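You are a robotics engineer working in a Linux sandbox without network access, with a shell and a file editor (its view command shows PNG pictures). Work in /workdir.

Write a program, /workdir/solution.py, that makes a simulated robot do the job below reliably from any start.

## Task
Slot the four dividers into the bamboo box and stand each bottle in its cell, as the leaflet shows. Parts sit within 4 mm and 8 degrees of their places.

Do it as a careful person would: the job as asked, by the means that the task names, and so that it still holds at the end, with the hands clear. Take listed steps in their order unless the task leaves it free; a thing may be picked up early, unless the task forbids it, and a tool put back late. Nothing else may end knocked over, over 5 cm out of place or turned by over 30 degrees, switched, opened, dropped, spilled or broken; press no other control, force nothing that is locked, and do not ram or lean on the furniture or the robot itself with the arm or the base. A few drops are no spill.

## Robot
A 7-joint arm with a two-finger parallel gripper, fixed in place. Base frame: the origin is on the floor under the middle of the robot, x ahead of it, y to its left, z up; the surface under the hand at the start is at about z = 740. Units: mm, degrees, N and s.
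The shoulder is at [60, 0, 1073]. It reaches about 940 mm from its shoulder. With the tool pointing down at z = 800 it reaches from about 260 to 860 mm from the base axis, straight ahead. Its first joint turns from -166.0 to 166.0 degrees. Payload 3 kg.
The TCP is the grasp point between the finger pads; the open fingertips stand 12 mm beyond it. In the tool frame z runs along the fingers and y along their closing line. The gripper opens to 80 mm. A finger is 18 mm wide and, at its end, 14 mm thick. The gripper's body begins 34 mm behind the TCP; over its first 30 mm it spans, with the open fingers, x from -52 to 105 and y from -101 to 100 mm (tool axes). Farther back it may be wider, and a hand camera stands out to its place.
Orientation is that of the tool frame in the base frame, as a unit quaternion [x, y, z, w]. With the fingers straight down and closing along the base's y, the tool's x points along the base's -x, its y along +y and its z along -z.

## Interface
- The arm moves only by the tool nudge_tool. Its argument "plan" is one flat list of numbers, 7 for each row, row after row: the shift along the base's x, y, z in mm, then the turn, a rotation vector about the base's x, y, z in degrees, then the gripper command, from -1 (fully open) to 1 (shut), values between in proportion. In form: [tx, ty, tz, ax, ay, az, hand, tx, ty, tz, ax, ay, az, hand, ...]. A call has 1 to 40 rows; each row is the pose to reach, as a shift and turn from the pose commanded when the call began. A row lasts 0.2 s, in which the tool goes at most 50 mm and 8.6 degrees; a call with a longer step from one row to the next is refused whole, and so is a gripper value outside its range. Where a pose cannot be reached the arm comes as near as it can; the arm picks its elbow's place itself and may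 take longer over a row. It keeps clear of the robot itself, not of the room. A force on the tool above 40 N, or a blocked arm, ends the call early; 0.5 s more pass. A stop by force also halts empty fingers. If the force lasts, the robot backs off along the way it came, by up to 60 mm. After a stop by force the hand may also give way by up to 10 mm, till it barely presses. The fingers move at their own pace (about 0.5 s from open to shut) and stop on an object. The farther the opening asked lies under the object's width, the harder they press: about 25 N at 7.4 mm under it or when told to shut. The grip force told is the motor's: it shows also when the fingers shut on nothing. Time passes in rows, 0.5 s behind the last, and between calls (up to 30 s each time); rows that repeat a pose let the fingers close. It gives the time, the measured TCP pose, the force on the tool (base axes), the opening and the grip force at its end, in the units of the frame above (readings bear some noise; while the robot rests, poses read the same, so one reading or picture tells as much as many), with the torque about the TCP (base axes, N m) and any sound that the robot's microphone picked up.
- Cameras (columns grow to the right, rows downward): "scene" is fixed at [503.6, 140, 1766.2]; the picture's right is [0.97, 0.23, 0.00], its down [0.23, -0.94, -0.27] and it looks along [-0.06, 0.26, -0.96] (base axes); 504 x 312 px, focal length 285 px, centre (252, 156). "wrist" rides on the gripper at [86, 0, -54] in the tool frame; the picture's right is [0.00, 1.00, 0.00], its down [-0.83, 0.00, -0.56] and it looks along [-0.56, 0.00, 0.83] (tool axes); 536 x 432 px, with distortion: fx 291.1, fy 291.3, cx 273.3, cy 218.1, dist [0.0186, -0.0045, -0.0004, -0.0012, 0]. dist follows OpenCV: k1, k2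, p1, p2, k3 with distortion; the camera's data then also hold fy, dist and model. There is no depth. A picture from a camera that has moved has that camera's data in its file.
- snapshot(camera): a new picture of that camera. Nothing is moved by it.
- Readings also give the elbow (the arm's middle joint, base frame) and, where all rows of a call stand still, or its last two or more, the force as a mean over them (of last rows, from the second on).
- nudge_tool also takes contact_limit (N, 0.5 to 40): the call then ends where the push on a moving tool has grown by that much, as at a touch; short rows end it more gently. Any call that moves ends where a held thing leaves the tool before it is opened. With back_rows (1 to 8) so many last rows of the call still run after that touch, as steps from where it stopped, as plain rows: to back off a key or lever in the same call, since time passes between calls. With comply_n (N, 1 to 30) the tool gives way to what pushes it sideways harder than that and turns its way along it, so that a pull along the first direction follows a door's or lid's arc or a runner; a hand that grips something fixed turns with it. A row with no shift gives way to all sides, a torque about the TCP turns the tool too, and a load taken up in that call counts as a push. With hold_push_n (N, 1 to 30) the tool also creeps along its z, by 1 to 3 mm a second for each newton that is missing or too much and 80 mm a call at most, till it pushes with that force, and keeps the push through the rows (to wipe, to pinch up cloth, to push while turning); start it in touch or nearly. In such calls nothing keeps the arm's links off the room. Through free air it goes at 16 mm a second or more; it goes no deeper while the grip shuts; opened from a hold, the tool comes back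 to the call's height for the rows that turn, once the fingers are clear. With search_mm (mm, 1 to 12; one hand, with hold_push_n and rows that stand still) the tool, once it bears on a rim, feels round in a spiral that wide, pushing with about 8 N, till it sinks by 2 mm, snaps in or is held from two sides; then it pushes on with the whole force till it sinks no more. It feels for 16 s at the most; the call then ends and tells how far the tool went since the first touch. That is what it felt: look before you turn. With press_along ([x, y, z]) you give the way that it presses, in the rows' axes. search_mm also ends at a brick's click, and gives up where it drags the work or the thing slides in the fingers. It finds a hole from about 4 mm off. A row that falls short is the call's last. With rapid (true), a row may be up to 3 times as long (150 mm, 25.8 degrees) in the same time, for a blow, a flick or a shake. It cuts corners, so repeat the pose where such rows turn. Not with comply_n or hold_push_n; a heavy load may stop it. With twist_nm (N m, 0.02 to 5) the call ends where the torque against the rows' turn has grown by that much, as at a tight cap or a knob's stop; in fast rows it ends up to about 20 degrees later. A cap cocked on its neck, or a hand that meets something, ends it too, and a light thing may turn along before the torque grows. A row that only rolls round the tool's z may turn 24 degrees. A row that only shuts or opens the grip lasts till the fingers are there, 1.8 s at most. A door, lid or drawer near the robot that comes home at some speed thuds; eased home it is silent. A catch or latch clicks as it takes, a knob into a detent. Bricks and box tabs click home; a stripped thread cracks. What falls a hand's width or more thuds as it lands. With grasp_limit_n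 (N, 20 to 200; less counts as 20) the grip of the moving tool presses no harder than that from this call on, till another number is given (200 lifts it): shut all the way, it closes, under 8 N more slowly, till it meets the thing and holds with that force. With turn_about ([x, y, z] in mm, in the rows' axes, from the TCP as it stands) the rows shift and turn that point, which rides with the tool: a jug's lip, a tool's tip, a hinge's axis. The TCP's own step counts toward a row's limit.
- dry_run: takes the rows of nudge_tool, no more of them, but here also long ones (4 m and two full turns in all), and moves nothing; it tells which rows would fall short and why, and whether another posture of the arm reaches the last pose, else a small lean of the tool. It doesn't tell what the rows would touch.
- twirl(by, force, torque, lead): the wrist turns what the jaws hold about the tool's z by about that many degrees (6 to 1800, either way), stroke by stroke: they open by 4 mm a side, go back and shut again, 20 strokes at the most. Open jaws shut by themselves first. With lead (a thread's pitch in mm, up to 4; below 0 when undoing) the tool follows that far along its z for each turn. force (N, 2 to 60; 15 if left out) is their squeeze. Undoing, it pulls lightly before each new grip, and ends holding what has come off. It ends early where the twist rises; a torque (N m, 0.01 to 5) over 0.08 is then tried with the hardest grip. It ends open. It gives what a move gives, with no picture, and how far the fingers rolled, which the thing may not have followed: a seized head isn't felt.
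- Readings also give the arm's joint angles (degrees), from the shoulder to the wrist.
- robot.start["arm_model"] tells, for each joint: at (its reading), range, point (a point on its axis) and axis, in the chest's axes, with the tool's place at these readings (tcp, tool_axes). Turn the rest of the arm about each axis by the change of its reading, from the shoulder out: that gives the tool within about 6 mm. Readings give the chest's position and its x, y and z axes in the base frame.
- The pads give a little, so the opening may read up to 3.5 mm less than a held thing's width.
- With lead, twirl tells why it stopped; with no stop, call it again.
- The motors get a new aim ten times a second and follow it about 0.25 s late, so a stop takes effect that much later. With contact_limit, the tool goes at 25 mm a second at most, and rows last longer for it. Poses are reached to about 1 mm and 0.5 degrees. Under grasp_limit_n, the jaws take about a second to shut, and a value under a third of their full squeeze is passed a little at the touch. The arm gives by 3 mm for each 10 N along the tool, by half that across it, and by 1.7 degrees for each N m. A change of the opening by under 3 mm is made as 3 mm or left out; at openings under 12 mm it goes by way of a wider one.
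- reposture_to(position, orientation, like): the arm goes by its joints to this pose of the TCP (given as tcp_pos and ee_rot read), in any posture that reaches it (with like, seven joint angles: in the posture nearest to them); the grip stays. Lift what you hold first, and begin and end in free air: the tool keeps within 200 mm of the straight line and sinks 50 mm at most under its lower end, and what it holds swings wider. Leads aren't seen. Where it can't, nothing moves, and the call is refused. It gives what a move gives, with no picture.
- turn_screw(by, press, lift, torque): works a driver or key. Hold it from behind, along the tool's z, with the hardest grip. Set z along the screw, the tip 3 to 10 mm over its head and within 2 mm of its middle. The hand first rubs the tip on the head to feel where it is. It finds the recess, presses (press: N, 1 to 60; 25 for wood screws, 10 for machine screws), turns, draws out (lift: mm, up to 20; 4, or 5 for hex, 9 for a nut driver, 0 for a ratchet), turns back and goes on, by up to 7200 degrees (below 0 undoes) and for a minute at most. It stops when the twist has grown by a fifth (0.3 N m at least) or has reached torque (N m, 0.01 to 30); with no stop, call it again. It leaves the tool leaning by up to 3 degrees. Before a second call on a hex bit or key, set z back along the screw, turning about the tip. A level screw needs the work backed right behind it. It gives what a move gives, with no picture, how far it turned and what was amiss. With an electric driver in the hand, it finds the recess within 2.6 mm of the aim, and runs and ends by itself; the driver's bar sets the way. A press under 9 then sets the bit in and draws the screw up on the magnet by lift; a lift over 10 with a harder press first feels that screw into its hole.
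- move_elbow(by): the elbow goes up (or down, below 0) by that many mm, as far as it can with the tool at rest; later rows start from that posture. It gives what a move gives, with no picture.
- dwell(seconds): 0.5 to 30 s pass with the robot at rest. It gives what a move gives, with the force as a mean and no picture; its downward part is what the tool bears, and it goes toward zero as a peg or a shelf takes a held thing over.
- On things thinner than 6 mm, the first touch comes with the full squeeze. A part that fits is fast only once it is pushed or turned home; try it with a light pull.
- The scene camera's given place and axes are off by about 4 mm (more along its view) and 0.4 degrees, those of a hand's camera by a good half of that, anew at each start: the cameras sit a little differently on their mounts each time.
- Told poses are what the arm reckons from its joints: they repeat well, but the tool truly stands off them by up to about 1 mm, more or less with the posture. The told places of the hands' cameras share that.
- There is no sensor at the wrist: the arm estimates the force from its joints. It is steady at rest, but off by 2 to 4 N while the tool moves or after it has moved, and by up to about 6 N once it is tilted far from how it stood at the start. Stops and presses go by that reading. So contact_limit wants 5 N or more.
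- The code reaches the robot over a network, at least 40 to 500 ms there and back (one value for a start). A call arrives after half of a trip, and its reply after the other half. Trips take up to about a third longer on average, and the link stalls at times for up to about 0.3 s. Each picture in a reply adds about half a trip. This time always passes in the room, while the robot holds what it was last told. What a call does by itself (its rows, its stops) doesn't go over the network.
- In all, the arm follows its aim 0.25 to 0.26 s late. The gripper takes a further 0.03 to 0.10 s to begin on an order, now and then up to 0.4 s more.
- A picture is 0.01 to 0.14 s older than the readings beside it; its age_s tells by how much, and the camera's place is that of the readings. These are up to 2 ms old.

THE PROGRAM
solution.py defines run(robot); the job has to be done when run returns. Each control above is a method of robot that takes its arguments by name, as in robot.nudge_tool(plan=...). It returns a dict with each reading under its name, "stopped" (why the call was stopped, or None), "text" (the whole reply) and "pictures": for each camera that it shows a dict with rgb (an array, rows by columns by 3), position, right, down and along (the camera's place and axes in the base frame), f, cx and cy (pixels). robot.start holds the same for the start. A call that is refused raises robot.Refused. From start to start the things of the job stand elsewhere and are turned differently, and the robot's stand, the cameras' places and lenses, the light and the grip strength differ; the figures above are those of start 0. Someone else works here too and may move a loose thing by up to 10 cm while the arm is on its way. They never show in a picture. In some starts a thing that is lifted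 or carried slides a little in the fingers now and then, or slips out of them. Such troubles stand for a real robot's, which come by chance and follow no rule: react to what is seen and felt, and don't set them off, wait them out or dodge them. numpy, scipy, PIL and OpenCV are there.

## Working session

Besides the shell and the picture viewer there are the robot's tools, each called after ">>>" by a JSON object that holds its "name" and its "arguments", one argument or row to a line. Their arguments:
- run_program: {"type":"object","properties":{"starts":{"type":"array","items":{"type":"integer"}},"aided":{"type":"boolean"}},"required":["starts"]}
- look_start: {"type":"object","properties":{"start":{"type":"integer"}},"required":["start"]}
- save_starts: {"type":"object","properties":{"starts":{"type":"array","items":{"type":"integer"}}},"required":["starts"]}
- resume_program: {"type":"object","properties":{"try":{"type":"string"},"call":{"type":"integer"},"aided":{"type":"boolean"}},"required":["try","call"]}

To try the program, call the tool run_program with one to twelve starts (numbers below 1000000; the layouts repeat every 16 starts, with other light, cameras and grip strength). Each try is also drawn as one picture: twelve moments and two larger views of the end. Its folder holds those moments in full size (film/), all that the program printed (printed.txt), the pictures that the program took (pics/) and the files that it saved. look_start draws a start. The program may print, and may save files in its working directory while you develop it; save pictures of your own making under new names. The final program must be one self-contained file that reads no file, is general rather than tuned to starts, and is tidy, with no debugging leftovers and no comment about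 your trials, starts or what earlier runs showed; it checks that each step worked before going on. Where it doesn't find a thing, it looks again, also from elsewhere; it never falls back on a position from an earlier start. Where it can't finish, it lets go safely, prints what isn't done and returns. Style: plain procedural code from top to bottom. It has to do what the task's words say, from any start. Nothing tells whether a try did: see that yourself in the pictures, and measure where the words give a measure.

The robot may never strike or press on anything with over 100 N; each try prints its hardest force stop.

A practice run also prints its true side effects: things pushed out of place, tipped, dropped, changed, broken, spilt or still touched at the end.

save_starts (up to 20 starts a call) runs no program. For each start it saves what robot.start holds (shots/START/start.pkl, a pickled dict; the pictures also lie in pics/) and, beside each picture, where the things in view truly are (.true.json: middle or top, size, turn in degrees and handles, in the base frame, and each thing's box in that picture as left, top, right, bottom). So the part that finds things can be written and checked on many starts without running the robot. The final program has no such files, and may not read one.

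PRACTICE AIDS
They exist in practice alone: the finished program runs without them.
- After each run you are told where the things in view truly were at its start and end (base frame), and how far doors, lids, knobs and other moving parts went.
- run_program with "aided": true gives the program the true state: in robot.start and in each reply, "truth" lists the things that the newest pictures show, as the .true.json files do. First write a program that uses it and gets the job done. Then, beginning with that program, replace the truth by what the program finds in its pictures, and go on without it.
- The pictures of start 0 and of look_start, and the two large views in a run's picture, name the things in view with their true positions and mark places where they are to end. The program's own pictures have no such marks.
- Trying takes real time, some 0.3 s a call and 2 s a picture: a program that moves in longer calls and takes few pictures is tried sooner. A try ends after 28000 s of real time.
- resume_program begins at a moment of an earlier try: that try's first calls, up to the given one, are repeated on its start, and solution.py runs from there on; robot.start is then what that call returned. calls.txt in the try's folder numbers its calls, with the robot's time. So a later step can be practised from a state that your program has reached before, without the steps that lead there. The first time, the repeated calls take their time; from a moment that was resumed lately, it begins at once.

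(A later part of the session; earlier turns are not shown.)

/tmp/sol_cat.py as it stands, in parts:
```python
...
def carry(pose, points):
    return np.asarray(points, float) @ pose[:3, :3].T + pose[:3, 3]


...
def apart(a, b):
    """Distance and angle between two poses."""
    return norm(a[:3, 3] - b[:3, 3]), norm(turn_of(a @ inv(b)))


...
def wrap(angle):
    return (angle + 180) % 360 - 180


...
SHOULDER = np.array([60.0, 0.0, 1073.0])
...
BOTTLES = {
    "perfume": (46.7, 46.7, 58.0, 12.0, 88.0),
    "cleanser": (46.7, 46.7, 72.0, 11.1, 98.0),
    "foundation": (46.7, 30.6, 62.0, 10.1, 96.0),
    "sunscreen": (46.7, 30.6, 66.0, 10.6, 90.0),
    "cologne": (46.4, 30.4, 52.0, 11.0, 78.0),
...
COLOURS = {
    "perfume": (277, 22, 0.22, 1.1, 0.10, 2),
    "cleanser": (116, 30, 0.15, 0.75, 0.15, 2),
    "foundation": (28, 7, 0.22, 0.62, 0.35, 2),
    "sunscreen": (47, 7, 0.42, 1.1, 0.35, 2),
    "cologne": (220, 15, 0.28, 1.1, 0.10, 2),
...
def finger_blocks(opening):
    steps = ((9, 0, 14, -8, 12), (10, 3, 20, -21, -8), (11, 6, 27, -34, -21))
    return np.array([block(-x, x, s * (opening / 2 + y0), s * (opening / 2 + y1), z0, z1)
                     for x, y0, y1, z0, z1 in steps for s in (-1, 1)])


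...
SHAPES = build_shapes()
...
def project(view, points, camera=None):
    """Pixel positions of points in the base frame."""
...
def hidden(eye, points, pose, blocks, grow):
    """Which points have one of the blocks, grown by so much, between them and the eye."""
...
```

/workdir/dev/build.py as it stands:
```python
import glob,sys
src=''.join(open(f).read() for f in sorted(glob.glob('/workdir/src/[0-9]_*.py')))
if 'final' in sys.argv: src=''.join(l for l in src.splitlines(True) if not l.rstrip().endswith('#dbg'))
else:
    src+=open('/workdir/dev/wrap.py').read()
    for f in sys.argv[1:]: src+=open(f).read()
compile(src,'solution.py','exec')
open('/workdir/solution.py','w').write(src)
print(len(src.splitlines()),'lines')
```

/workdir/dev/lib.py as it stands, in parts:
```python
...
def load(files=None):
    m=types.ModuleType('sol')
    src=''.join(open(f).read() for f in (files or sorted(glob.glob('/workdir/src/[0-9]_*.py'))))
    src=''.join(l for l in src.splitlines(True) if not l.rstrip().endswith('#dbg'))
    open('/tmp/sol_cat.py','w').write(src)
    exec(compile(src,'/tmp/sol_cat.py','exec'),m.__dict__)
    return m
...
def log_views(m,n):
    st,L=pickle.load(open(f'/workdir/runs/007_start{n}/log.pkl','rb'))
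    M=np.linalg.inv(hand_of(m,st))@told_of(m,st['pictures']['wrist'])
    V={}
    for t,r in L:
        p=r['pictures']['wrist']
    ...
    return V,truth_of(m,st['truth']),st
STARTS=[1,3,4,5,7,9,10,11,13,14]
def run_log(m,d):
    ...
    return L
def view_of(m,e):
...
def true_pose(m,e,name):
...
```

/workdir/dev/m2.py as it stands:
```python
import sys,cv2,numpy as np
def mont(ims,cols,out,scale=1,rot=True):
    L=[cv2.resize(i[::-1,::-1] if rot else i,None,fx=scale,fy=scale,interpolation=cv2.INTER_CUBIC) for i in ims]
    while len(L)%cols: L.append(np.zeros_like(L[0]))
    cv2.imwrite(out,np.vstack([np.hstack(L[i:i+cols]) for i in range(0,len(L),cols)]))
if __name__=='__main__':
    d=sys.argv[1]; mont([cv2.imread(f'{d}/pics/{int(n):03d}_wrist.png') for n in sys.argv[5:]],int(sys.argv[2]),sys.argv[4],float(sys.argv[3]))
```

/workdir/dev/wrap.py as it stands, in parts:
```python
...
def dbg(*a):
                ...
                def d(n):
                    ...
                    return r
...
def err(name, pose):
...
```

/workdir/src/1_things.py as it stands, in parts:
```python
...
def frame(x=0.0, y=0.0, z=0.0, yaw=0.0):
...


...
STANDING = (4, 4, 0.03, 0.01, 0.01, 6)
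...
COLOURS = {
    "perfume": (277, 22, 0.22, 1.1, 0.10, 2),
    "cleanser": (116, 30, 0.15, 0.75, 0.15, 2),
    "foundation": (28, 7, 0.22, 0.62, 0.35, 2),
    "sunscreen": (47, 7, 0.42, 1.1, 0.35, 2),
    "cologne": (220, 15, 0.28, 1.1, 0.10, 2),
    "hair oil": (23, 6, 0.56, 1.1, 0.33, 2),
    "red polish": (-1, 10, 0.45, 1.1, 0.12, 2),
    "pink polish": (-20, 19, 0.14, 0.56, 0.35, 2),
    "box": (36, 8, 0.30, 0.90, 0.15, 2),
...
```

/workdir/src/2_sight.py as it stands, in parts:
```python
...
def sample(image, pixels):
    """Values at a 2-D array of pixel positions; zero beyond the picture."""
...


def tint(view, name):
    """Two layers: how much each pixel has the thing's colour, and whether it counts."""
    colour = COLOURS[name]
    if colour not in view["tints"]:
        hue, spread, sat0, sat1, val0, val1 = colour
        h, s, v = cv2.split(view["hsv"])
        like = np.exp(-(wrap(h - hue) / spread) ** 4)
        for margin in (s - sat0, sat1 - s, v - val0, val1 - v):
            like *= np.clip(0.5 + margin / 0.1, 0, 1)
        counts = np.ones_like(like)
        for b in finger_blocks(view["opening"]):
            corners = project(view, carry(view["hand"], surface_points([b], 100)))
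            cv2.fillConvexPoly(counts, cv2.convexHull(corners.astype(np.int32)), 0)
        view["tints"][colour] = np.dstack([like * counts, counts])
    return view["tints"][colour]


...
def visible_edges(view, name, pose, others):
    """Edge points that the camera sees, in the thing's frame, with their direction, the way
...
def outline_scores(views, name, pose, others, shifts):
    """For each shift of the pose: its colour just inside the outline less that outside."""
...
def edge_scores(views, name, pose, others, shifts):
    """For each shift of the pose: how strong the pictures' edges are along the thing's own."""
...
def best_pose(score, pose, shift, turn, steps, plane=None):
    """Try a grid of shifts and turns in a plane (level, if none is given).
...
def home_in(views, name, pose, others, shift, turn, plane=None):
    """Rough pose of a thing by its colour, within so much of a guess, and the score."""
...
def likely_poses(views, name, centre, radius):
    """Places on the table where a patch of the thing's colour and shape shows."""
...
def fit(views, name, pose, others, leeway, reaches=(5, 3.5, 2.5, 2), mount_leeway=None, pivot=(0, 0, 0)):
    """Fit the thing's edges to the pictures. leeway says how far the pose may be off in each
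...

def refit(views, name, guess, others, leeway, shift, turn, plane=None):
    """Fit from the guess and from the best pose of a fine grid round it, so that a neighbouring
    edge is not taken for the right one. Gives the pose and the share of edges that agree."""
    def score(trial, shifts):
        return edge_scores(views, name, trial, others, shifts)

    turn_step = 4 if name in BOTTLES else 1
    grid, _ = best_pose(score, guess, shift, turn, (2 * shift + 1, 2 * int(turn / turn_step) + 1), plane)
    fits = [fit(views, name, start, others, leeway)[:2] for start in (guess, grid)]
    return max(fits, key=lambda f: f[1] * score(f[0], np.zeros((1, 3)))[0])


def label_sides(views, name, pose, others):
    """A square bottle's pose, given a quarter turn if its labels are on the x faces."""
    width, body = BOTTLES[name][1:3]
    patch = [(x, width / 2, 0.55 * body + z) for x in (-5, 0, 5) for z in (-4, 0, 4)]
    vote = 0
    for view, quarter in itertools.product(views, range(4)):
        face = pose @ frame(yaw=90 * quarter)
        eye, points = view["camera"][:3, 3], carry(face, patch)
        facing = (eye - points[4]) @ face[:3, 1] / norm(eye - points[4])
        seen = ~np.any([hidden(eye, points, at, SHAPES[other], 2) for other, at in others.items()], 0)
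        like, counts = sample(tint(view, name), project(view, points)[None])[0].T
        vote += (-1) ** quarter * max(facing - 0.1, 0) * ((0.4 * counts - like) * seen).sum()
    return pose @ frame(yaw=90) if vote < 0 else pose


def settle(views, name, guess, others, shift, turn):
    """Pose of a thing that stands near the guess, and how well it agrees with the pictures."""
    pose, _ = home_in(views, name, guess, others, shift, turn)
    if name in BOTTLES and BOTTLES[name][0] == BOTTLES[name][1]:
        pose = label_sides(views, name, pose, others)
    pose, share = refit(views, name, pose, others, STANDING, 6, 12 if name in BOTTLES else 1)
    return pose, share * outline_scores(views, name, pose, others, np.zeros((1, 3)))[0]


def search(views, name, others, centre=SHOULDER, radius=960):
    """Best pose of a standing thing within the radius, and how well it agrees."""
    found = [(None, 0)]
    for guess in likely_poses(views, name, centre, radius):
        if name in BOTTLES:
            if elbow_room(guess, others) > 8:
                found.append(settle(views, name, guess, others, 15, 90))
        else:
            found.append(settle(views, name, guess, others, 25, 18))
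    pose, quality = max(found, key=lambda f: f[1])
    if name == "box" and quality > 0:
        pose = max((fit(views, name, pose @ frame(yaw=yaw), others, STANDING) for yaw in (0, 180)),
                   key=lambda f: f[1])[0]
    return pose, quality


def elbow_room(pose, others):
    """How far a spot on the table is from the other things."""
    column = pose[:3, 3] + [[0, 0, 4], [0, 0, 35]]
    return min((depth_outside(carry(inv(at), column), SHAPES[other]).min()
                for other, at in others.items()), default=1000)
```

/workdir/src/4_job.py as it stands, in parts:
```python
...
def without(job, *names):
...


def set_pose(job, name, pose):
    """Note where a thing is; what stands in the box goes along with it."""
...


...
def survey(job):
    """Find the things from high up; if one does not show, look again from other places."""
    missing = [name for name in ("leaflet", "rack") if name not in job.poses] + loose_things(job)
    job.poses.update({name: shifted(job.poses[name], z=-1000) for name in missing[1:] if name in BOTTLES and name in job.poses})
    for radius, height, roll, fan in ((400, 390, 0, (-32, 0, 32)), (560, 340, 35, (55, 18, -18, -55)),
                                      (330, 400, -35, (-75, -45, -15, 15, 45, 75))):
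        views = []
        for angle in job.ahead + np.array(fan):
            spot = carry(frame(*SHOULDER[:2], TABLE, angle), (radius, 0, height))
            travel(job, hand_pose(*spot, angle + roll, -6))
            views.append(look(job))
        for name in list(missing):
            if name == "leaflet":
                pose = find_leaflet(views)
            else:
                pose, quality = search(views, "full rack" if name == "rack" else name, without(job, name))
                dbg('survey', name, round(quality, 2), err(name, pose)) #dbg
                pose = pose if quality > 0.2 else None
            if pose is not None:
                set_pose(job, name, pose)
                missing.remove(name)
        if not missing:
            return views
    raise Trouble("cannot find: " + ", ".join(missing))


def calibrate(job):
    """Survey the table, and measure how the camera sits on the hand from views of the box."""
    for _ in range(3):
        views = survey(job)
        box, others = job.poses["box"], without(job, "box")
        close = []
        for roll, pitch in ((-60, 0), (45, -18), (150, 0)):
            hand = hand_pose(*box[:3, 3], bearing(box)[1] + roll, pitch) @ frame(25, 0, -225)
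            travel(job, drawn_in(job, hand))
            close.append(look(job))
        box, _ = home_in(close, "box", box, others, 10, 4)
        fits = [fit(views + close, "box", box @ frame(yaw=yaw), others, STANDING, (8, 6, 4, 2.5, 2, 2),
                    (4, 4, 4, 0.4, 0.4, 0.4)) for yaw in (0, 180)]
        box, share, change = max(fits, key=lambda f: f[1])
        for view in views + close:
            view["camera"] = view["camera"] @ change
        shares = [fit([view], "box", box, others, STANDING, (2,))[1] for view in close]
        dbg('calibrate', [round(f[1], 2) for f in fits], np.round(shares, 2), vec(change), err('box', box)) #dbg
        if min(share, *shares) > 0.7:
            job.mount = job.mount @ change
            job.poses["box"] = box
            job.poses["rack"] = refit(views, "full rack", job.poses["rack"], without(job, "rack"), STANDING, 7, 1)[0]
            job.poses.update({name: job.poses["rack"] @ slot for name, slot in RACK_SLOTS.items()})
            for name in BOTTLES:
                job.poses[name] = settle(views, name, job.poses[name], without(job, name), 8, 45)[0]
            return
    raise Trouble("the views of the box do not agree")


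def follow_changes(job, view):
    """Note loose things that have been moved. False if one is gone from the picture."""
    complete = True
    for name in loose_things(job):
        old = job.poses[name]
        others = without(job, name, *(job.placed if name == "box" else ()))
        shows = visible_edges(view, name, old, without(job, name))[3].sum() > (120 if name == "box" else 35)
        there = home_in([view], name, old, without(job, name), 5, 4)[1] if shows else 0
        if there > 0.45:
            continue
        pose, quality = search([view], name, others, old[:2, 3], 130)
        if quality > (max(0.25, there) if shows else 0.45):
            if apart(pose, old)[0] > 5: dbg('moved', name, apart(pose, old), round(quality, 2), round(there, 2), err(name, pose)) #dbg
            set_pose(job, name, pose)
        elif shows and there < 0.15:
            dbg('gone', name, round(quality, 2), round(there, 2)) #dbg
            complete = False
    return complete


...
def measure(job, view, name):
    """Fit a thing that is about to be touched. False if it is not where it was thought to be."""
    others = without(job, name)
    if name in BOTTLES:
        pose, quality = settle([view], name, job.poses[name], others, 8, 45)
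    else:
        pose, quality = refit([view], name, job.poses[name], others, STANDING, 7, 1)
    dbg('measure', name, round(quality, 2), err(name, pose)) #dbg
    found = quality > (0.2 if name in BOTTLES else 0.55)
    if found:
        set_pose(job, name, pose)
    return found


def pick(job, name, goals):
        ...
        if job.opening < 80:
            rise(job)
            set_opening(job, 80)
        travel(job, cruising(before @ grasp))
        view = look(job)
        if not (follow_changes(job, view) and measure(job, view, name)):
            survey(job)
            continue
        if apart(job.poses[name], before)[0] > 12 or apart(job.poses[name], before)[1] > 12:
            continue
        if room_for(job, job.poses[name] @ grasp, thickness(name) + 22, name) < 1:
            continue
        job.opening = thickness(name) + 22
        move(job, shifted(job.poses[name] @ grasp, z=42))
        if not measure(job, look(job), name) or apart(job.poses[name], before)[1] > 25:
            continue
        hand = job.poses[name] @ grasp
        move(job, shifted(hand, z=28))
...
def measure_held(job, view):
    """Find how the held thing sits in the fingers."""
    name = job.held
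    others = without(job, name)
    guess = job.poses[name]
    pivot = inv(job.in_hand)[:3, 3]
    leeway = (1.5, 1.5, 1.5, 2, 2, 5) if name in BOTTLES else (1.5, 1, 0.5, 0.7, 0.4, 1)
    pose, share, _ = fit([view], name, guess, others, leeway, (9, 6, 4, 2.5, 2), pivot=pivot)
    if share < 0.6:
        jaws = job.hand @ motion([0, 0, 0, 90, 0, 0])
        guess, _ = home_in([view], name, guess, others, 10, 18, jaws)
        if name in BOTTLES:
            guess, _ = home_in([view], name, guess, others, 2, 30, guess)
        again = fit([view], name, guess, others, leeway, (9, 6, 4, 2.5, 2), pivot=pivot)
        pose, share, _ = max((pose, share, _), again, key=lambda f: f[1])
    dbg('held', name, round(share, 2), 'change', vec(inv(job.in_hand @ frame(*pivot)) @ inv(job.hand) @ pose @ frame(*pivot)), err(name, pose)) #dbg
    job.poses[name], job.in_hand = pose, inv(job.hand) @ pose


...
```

View /workdir/dev/a.png

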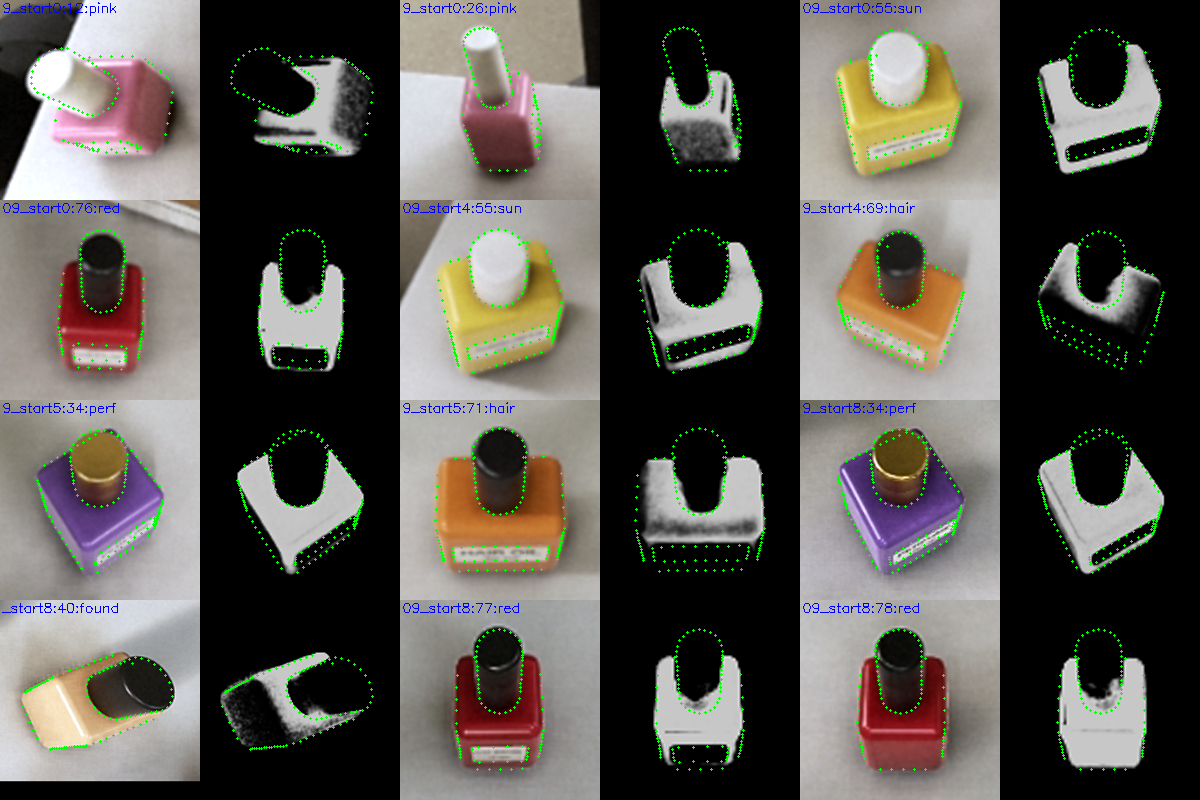

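```bash
cd /workdir/dev && cat > t14.py <<'E'
from lib import *
m=load()
S={n:[] for n in m.BOTTLES}
def add(v,P,extra={}):
    for n in m.BOTTLES:
        if n not in P: continue
        p=P[n]; l,w,b,c,h=m.BOTTLES[n]; eye=v['camera'][:3,3]
        oth={a:q for a,q in {**extra,**P}.items() if a!=n}
        faces=[((0,0,1),[(x,y,b) for x in np.linspace(-l/2+4,l/2-4,7) for y in np.linspace(-w/2+4,w/2-4,7) if np.hypot(x,y)>c+2])]
        for s in (-1,1):
            faces.append(((s,0,0),[(s*l/2,y,z) for y in np.linspace(-w/2+5,w/2-5,5) for z in np.linspace(8,b-6,7)]))
            faces.append(((0,s,0),[(x,s*w/2,z) for x in np.linspace(-l/2+5,l/2-5,5) for z in np.linspace(8,b-6,9) if abs(z-0.533*b)>13]))
        for nn,pts in faces:
            if not pts: continue
            q=m.carry(p,pts); d=eye-q.mean(0); f=d@(p[:3,:3]@nn)/np.linalg.norm(d)
            if f<0.25: continue
            px=m.project(v,q); ok=(px>5).all(1)&(px<[530,426]).all(1)&(m.carry(np.linalg.inv(v['camera']),q)[:,2]>20)
            ok&=~m.hidden(eye,q,p,m.SHAPES[n][1:],2)&~m.hidden(eye,q,v['hand'],m.finger_blocks(v['opening']),3)
            for a,at in oth.items(): ok&=~m.hidden(eye,q,at,m.SHAPES[a],4)
            if ok.sum()<4: continue
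            hsv=cv2.remap(v['hsv'],px[ok][None,:,0].astype('f4'),px[ok][None,:,1].astype('f4'),cv2.INTER_NEAREST)[0]
            hsv[:,0]=m.wrap(hsv[:,0]-m.COLOURS[n][0])+m.COLOURS[n][0]
            S[n].append([*np.median(hsv,0),nn[2],f])
for r in ['009_start0','009_start4','009_start5','009_start8']:
    for k,e in enumerate(run_log(m,r)):
        P={n:true_pose(m,e,n) for n in m.BOTTLES if n in e['truth'] and n!=e['held']}
        add(view_of(m,e),P,e['poses'])
for n in STARTS:
    V,P,st=log_views(m,n)
    for vs in V.values():
        for v in vs: add(v,P)
pickle.dump(S,open('/tmp/hsv.pkl','wb'))
for n,a in S.items():
    a=np.array(a)
    for t,b in (('top',a[a[:,3]==1]),('side',a[a[:,3]==0])):
        if len(b): print(n,t,len(b),*[np.percentile(b[:,i],[2,10,50,90,98]).round(2 if i else 0) for i in range(3)])
E
python3 t14.py
```

```text
perfume top 131 [264. 266. 270. 273. 276.] [0.32 0.41 0.49 0.54 0.55] [0.36 0.44 0.59 0.76 0.92]
perfume side 122 [267. 268. 272. 282. 288.] [0.23 0.31 0.47 0.52 0.56] [0.31 0.38 0.53 0.71 0.87]
cleanser top 117 [110. 113. 119. 124. 131.] [0.14 0.29 0.33 0.36 0.37] [0.4  0.5  0.68 0.82 0.93]
cleanser side 112 [ 77.  95. 111. 119. 122.] [0.2  0.26 0.33 0.4  0.44] [0.22 0.35 0.56 0.77 0.86]
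foundation top 109 [28. 28. 30. 33. 35.] [0.18 0.34 0.43 0.48 0.51] [0.56 0.64 0.86 1.07 1.12]
foundation side 134 [26. 27. 28. 35. 39.] [0.25 0.3  0.43 0.52 0.73] [0.22 0.58 0.82 1.02 1.21]
sunscreen top 131 [43. 44. 46. 50. 51.] [0.29 0.55 0.67 0.74 0.76] [0.68 0.78 0.92 1.1  1.17]
sunscreen side 184 [39. 41. 43. 49. 51.] [0.46 0.55 0.7  0.77 0.82] [0.49 0.54 0.78 1.03 1.15]
cologne top 87 [218. 218. 219. 220. 223.] [0.23 0.5  0.64 0.69 0.71] [0.44 0.49 0.71 0.89 0.98]
cologne side 113 [218. 219. 221. 223. 226.] [0.24 0.36 0.55 0.62 0.65] [0.29 0.37 0.63 0.82 0.89]
hair oil top 83 [22. 24. 25. 28. 29.] [0.41 0.65 0.76 0.82 0.85] [0.62 0.69 0.87 0.95 1.05]
hair oil side 132 [21. 22. 23. 26. 26.] [0.41 0.52 0.72 0.8  0.84] [0.42 0.52 0.71 0.93 0.99]
red polish top 107 [-4. -4. -2. -0.  1.] [0.52 0.73 0.8  0.86 0.88] [0.41 0.49 0.63 0.74 0.82]
red polish side 163 [-3. -3. -1.  3. 10.] [0.34 0.53 0.71 0.83 0.85] [0.33 0.4  0.55 0.72 0.81]
pink polish top 99 [-33. -29. -25. -17. -13.] [0.21 0.24 0.33 0.39 0.42] [0.81 0.85 0.98 1.06 1.19]
pink polish side 138 [-27. -23. -15.  -0.   2.] [0.17 0.24 0.39 0.47 0.51] [0.42 0.47 0.76 0.97 1.04]
```

```bash
cd /workdir && python3 - <<'E'
s=open('src/2_sight.py').read()
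old=s[s.index('def refit('):s.index('def search(')]
new='''def refit(views, name, guess, others, leeway, shift, turn, plane=None):
    """Fit from the guess and from the best pose of a fine grid round it, so that a neighbouring
    edge is not taken for the right one. Gives the pose and the share of edges that agree."""
    def score(trial, shifts):
        return edge_scores(views, name, trial, others, shifts)

    step, turn_step = (1.5, 6) if name in BOTTLES else (1, 1)
    grid, _ = best_pose(score, guess, shift, turn, (2 * int(shift / step) + 1, 2 * int(turn / turn_step) + 1), plane)
    fits = [fit(views, name, start, others, leeway)[:2] for start in (guess, grid)]
    return max(fits, key=lambda f: f[1] * score(f[0], np.zeros((1, 3)))[0])


def label_vote(views, name, pose, others):
    """Above zero if a square bottle's y faces are pale in the middle, below if its x faces are."""
    width, body = BOTTLES[name][1:3]
    patch = [(x, width / 2, 0.533 * body + z) for z in (-13, 13, -5, 0, 5) for x in (-6, 0, 6)]
    vote = 0
    for view, quarter in itertools.product(views, range(4)):
        face = pose @ frame(yaw=90 * quarter)
        eye, points = view["camera"][:3, 3], carry(face, patch)
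        pixels = project(view, points)[None]
        saturation = sample(view["hsv"], pixels)[0, :, 1]
        covered = any(hidden(eye, points, at, SHAPES[other], 1).any() for other, at in others.items())
        if not covered and sample(tint(view, name), pixels)[0, :, 1].min() > 0.9:
            facing = (eye - points[10]) @ face[:3, 1] / norm(eye - points[10])
            paler = 0.65 - saturation[6:].mean() / (saturation[:6].mean() + 0.01)
            vote += (-1) ** quarter * max(facing - 0.15, 0) * np.clip(paler, -0.3, 0.3)
    return vote


def colour_share(views, name, pose, others):
    """How well the thing's colour fills its outline in the pictures."""
    return outline_scores(views, name, pose, others, np.zeros((1, 3)))[0]


def settle(views, name, guess, others, shift, turn):
    """Pose of a thing that stands near the guess, and how well it agrees with the pictures."""
    pose, _ = home_in(views, name, guess, others, shift, turn)
    if name not in BOTTLES:
        pose, share = refit(views, name, pose, others, STANDING, 6, 1)
    else:
        pose, share = refit(views, name, pose, others, STANDING, 9, 90)
        if BOTTLES[name][0] == BOTTLES[name][1] and label_vote(views, name, pose, others) < 0:
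            pose, share, _ = fit(views, name, pose @ frame(yaw=90), others, STANDING)
    return pose, share * colour_share(views, name, pose, others)


'''
s=s.replace(old,new)
s=s.replace('''        like = np.exp(-(wrap(h - hue) / spread) ** 4)
        for margin in (s - sat0, sat1 - s, v - val0, val1 - v):
            like *= np.clip(0.5 + margin / 0.1, 0, 1)
''','''        like = np.exp(-(wrap(h - hue) / spread) ** 4)
        washed = 0.5 * like * np.clip(0.5 + (s - 0.6 * sat0) / 0.06, 0, 1) * (s < sat1) * (v > val0) * (name in BOTTLES)
        for margin in (s - sat0, sat1 - s, v - val0, val1 - v):
            like *= np.clip(0.5 + margin / 0.1, 0, 1)
        like = np.maximum(like, washed)
''')
open('src/2_sight.py','w').write(s)
s=open('src/1_things.py').read()
s=s.replace('"hair oil": (23, 6,','"hair oil": (24, 7,').replace('"foundation": (28, 7,','"foundation": (30, 8,').replace('"sunscreen": (47, 7,','"sunscreen": (46, 8,').replace('"pink polish": (-20, 19, 0.14, 0.56,','"pink polish": (-18, 22, 0.14, 0.56,').replace('"cleanser": (116, 30,','"cleanser": (112, 34,').replace('"perfume": (277, 22','"perfume": (275, 22')
open('src/1_things.py','w').write(s)
E
cd dev && python3 t13.py 009_start0 009_start4 009_start5 009_start8; cat t1.py
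```

```text
009_start0 19 pink polish d [1.16 1.04] yaw -3.2 q 0.49 dist 310 nv 36
009_start4 69 hair oil d [0.48 0.25] yaw 0.1 q 0.23 dist 240 nv 48
009_start8 80 red polish d [-0.53  0.55] yaw 4.2 q 0.64 dist 242 nv 35
perfume 9 median [0.79 0.54 0.58] max [2.01 2.15] minq 0.42
cleanser 8 median [0.59 0.79 0.61] max [0.83 2.75] minq 0.48
foundation 11 median [0.92 0.33 0.64] max [2.06 2.25] minq 0.33
sunscreen 17 median [0.6  0.39 0.65] max [1.48 1.  ] minq 0.48
cologne 15 median [0.7  0.46 0.56] max [1.77 0.9 ] minq 0.41
hair oil 14 median [0.47 0.18 0.57] max [0.93 2.76] minq 0.23
red polish 26 median [0.9  0.51 0.58] max [2.08 4.15] minq 0.45
pink polish 12 median [1.31 0.66 0.49] max [2.35 3.22] minq 0.31
20.9952609539032
from lib import *
m=load()
for n in [int(a) for a in sys.argv[1:]] or STARTS:
    V,T,st=log_views(m,n); vs=V['survey']
    T['full rack']=T['long divider']@np.linalg.inv(m.RACK_SLOTS['long divider'])
    out=[]; t0=time.time()
    P={'leaflet':m.find_leaflet(vs)}
    for name in ['box','full rack']+list(m.BOTTLES):
        p,q=m.search(vs,name,P); P[name]=p
        y=m.wrap(m.heading(p)-m.heading(T[name]))
        out.append('%s %.2f d%.0f y%.0f'%(name[:4],q,m.norm(p[:2,3]-T[name][:2,3]),(y+90)%180-90 if name in m.BOTTLES else y))
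    print(n,'; '.join(out), '%.1fs'%(time.time()-t0))
```

```bash
cd /workdir && grep -n "def label_vote\|def colour_share\|def bottle_marks\|washed" src/*.py && cd dev && python3 t1.py
```

```text
src/1_things.py:215:def bottle_marks(name):
src/2_sight.py:49:        washed = 0.5 * like * np.clip(0.5 + (s - 0.6 * sat0) / 0.06, 0, 1) * (s < sat1) * (v > val0) * (name in BOTTLES)
src/2_sight.py:52:        like = np.maximum(like, washed)
src/2_sight.py:291:def label_vote(views, name, pose, others):
src/2_sight.py:309:def colour_share(views, name, pose, others):
1 box 0.62 d3 y0; full 0.39 d3 y-0; perf 0.61 d3 y2; clea 0.57 d2 y1; foun 0.53 d4 y-3; suns 0.65 d3 y-0; colo 0.67 d3 y1; hair 0.39 d3 y-7; red  0.56 d3 y-2; pink 0.57 d3 y-6 21.4s
3 box 0.58 d3 y0; full 0.43 d2 y-0; perf 0.58 d4 y-4; clea 0.41 d4 y-0; foun 0.58 d5 y-0; suns 0.55 d4 y-1; colo 0.58 d5 y0; hair 0.44 d5 y-1; red  0.55 d2 y-2; pink 0.52 d4 y-84 21.7s
4 box 0.59 d1 y0; full 0.30 d1 y-0; perf 0.58 d1 y1; clea 0.47 d1 y-1; foun 0.46 d3 y-7; suns 0.50 d1 y-1; colo 0.48 d1 y3; hair 0.44 d1 y-2; red  0.41 d2 y-4; pink 0.56 d2 y-1 20.9s
5 box 0.46 d2 y0; full 0.34 d4 y1; perf 0.41 d4 y0; clea 0.40 d2 y-5; foun 0.45 d5 y-1; suns 0.43 d2 y0; colo 0.50 d2 y-1; hair 0.43 d4 y4; red  0.44 d3 y5; pink 0.44 d3 y-8 21.9s
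7 box 0.42 d1 y1; full 0.34 d3 y0; perf 0.35 d5 y3; clea 0.44 d2 y-5; foun 0.37 d3 y-2; suns 0.44 d2 y0; colo 0.44 d2 y-3; hair 0.40 d1 y0; red  0.34 d3 y-7; pink 0.45 d4 y1 19.6s
9 box 0.64 d2 y-1; full 0.49 d3 y-0; perf 0.55 d2 y-1; clea 0.65 d2 y-1; foun 0.60 d2 y-2; suns 0.46 d3 y-4; colo 0.68 d3 y-0; hair 0.67 d3 y0; red  0.70 d3 y-0; pink 0.62 d2 y-0 22.5s
10 box 0.75 d3 y-0; full 0.44 d5 y-0; perf 0.49 d6 y6; clea 0.58 d3 y-1; foun 0.58 d2 y-0; suns 0.69 d3 y-1; colo 0.53 d2 y-1; hair 0.56 d3 y1; red  0.51 d3 y1; pink 0.57 d2 y-3 19.9s
11 box 0.77 d1 y-0; full 0.32 d3 y-1; perf 0.47 d3 y2; clea 0.60 d1 y-1; foun 0.44 d2 y1; suns 0.37 d2 y-2; colo 0.49 d3 y-1; hair 0.41 d3 y0; red  0.59 d3 y1; pink 0.65 d2 y3 21.4s
13 box 0.72 d0 y-1; full 0.49 d2 y0; perf 0.73 d1 y1; clea 0.75 d3 y-1; foun 0.66 d0 y1; suns 0.57 d1 y-4; colo 0.57 d1 y-1; hair 0.64 d2 y-1; red  0.72 d1 y1; pink 0.72 d1 y-1 20.4s
14 box 0.79 d1 y-0; full 0.42 d3 y-0; perf 0.66 d1 y0; clea 0.72 d2 y0; foun 0.56 d2 y-2; suns 0.67 d1 y-1; colo 0.63 d0 y1; hair 0.68 d1 y2; red  0.68 d0 y1; pink 0.70 d1 y-0 22.8s
```

```bash
cd /workdir && python3 - <<'E'
s=open('src/2_sight.py').read()
old=s[s.index('def settle('):s.index('def elbow_room(')]
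new='''def sharpen(views, name, rough, others):
    """Exact pose of a standing thing from its rough one, and how well it agrees with the pictures."""
    pose, share = refit(views, name, rough, others, STANDING, *((9, 90) if name in BOTTLES else (6, 1)))
    if name in BOTTLES and BOTTLES[name][0] == BOTTLES[name][1] and label_vote(views, name, pose, others) < 0:
        pose, share, _ = fit(views, name, pose @ frame(yaw=90), others, STANDING)
    return pose, share * colour_share(views, name, pose, others)


def search(views, name, others, centre=SHOULDER, radius=960):
    """Best pose of a standing thing within the radius, and how well it agrees."""
    rough = [home_in(views, name, guess, others, *((15, 90) if name in BOTTLES else (25, 18)))
             for guess in likely_poses(views, name, centre, radius)
             if name not in BOTTLES or elbow_room(guess, others) > 8]
    rough.sort(key=lambda r: -r[1])
    found = [sharpen(views, name, pose, others) for pose, score in rough[:3] if score > 0.6 * rough[0][1]]
    pose, quality = max(found, key=lambda f: f[1], default=(None, 0))
    if name == "box" and quality > 0:
        pose = max((fit(views, name, pose @ frame(yaw=yaw), others, STANDING) for yaw in (0, 180)),
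                   key=lambda f: f[1])[0]
    return pose, quality


'''
s=s.replace(old,new)
open('src/2_sight.py','w').write(s)
s=open('src/4_job.py').read()
s=s.replace('job.poses[name] = settle(views, name, job.poses[name], without(job, name), 8, 45)[0]','job.poses[name] = sharpen(views, name, job.poses[name], without(job, name))[0]')
s=s.replace('pose, quality = settle([view], name, job.poses[name], others, 8, 45)','pose, quality = sharpen([view], name, job.poses[name], others)')
s=s.replace('found = quality > (0.2 if name in BOTTLES else 0.55)','found = quality > (0.17 if name in BOTTLES else 0.55)')
s=s.replace('(120 if name == "box" else 35)','(120 if name == "box" else 28)')
s=s.replace('''            if apart(pose, old)[0] > 5: dbg('moved', name, apart(pose, old), round(quality, 2), round(there, 2), err(name, pose)) #dbg
            set_pose(job, name, pose)
''','''            if apart(pose, old)[0] > 12:
                dbg('moved', name, apart(pose, old), round(quality, 2), round(there, 2), err(name, pose)) #dbg
                set_pose(job, name, pose)
''')
s=s.replace('''        if apart(job.poses[name], before)[0] > 12 or apart(job.poses[name], before)[1] > 12:
''','''        if apart(job.poses[name], before)[0] > 15 or apart(job.poses[name], before)[1] > 15:
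''')
s=s.replace('''    if share < 0.6:
        jaws''','''    if share < 0.6 and len(visible_edges(view, name, guess, others)[0]) > 60:
        jaws''')
s=s.replace('(330, 400, -35, (-75, -45, -15, 15, 45, 75))','(330, 400, -35, (-50, -17, 17, 50))')
open('src/4_job.py','w').write(s)
E
cd dev && python3 t1.py 3 7 11 && cd .. && python3 dev/build.py
```

```text
3 box 0.58 d3 y0; full 0.43 d2 y-0; perf 0.58 d4 y-4; clea 0.41 d4 y-0; foun 0.58 d5 y-0; suns 0.55 d4 y-1; colo 0.58 d5 y0; hair 0.44 d5 y-1; red  0.55 d2 y-2; pink 0.52 d4 y-84 13.4s
7 box 0.42 d1 y1; full 0.34 d3 y0; perf 0.35 d5 y3; clea 0.44 d2 y-5; foun 0.37 d3 y-2; suns 0.44 d2 y0; colo 0.44 d2 y-3; hair 0.40 d1 y0; red  0.34 d3 y-7; pink 0.45 d4 y1 12.6s
11 box 0.77 d1 y-0; full 0.32 d3 y-1; perf 0.47 d3 y2; clea 0.60 d1 y-1; foun 0.44 d2 y1; suns 0.37 d2 y-2; colo 0.49 d3 y-1; hair 0.41 d3 y0; red  0.59 d3 y1; pink 0.65 d2 y3 12.0s
1131 lines
```

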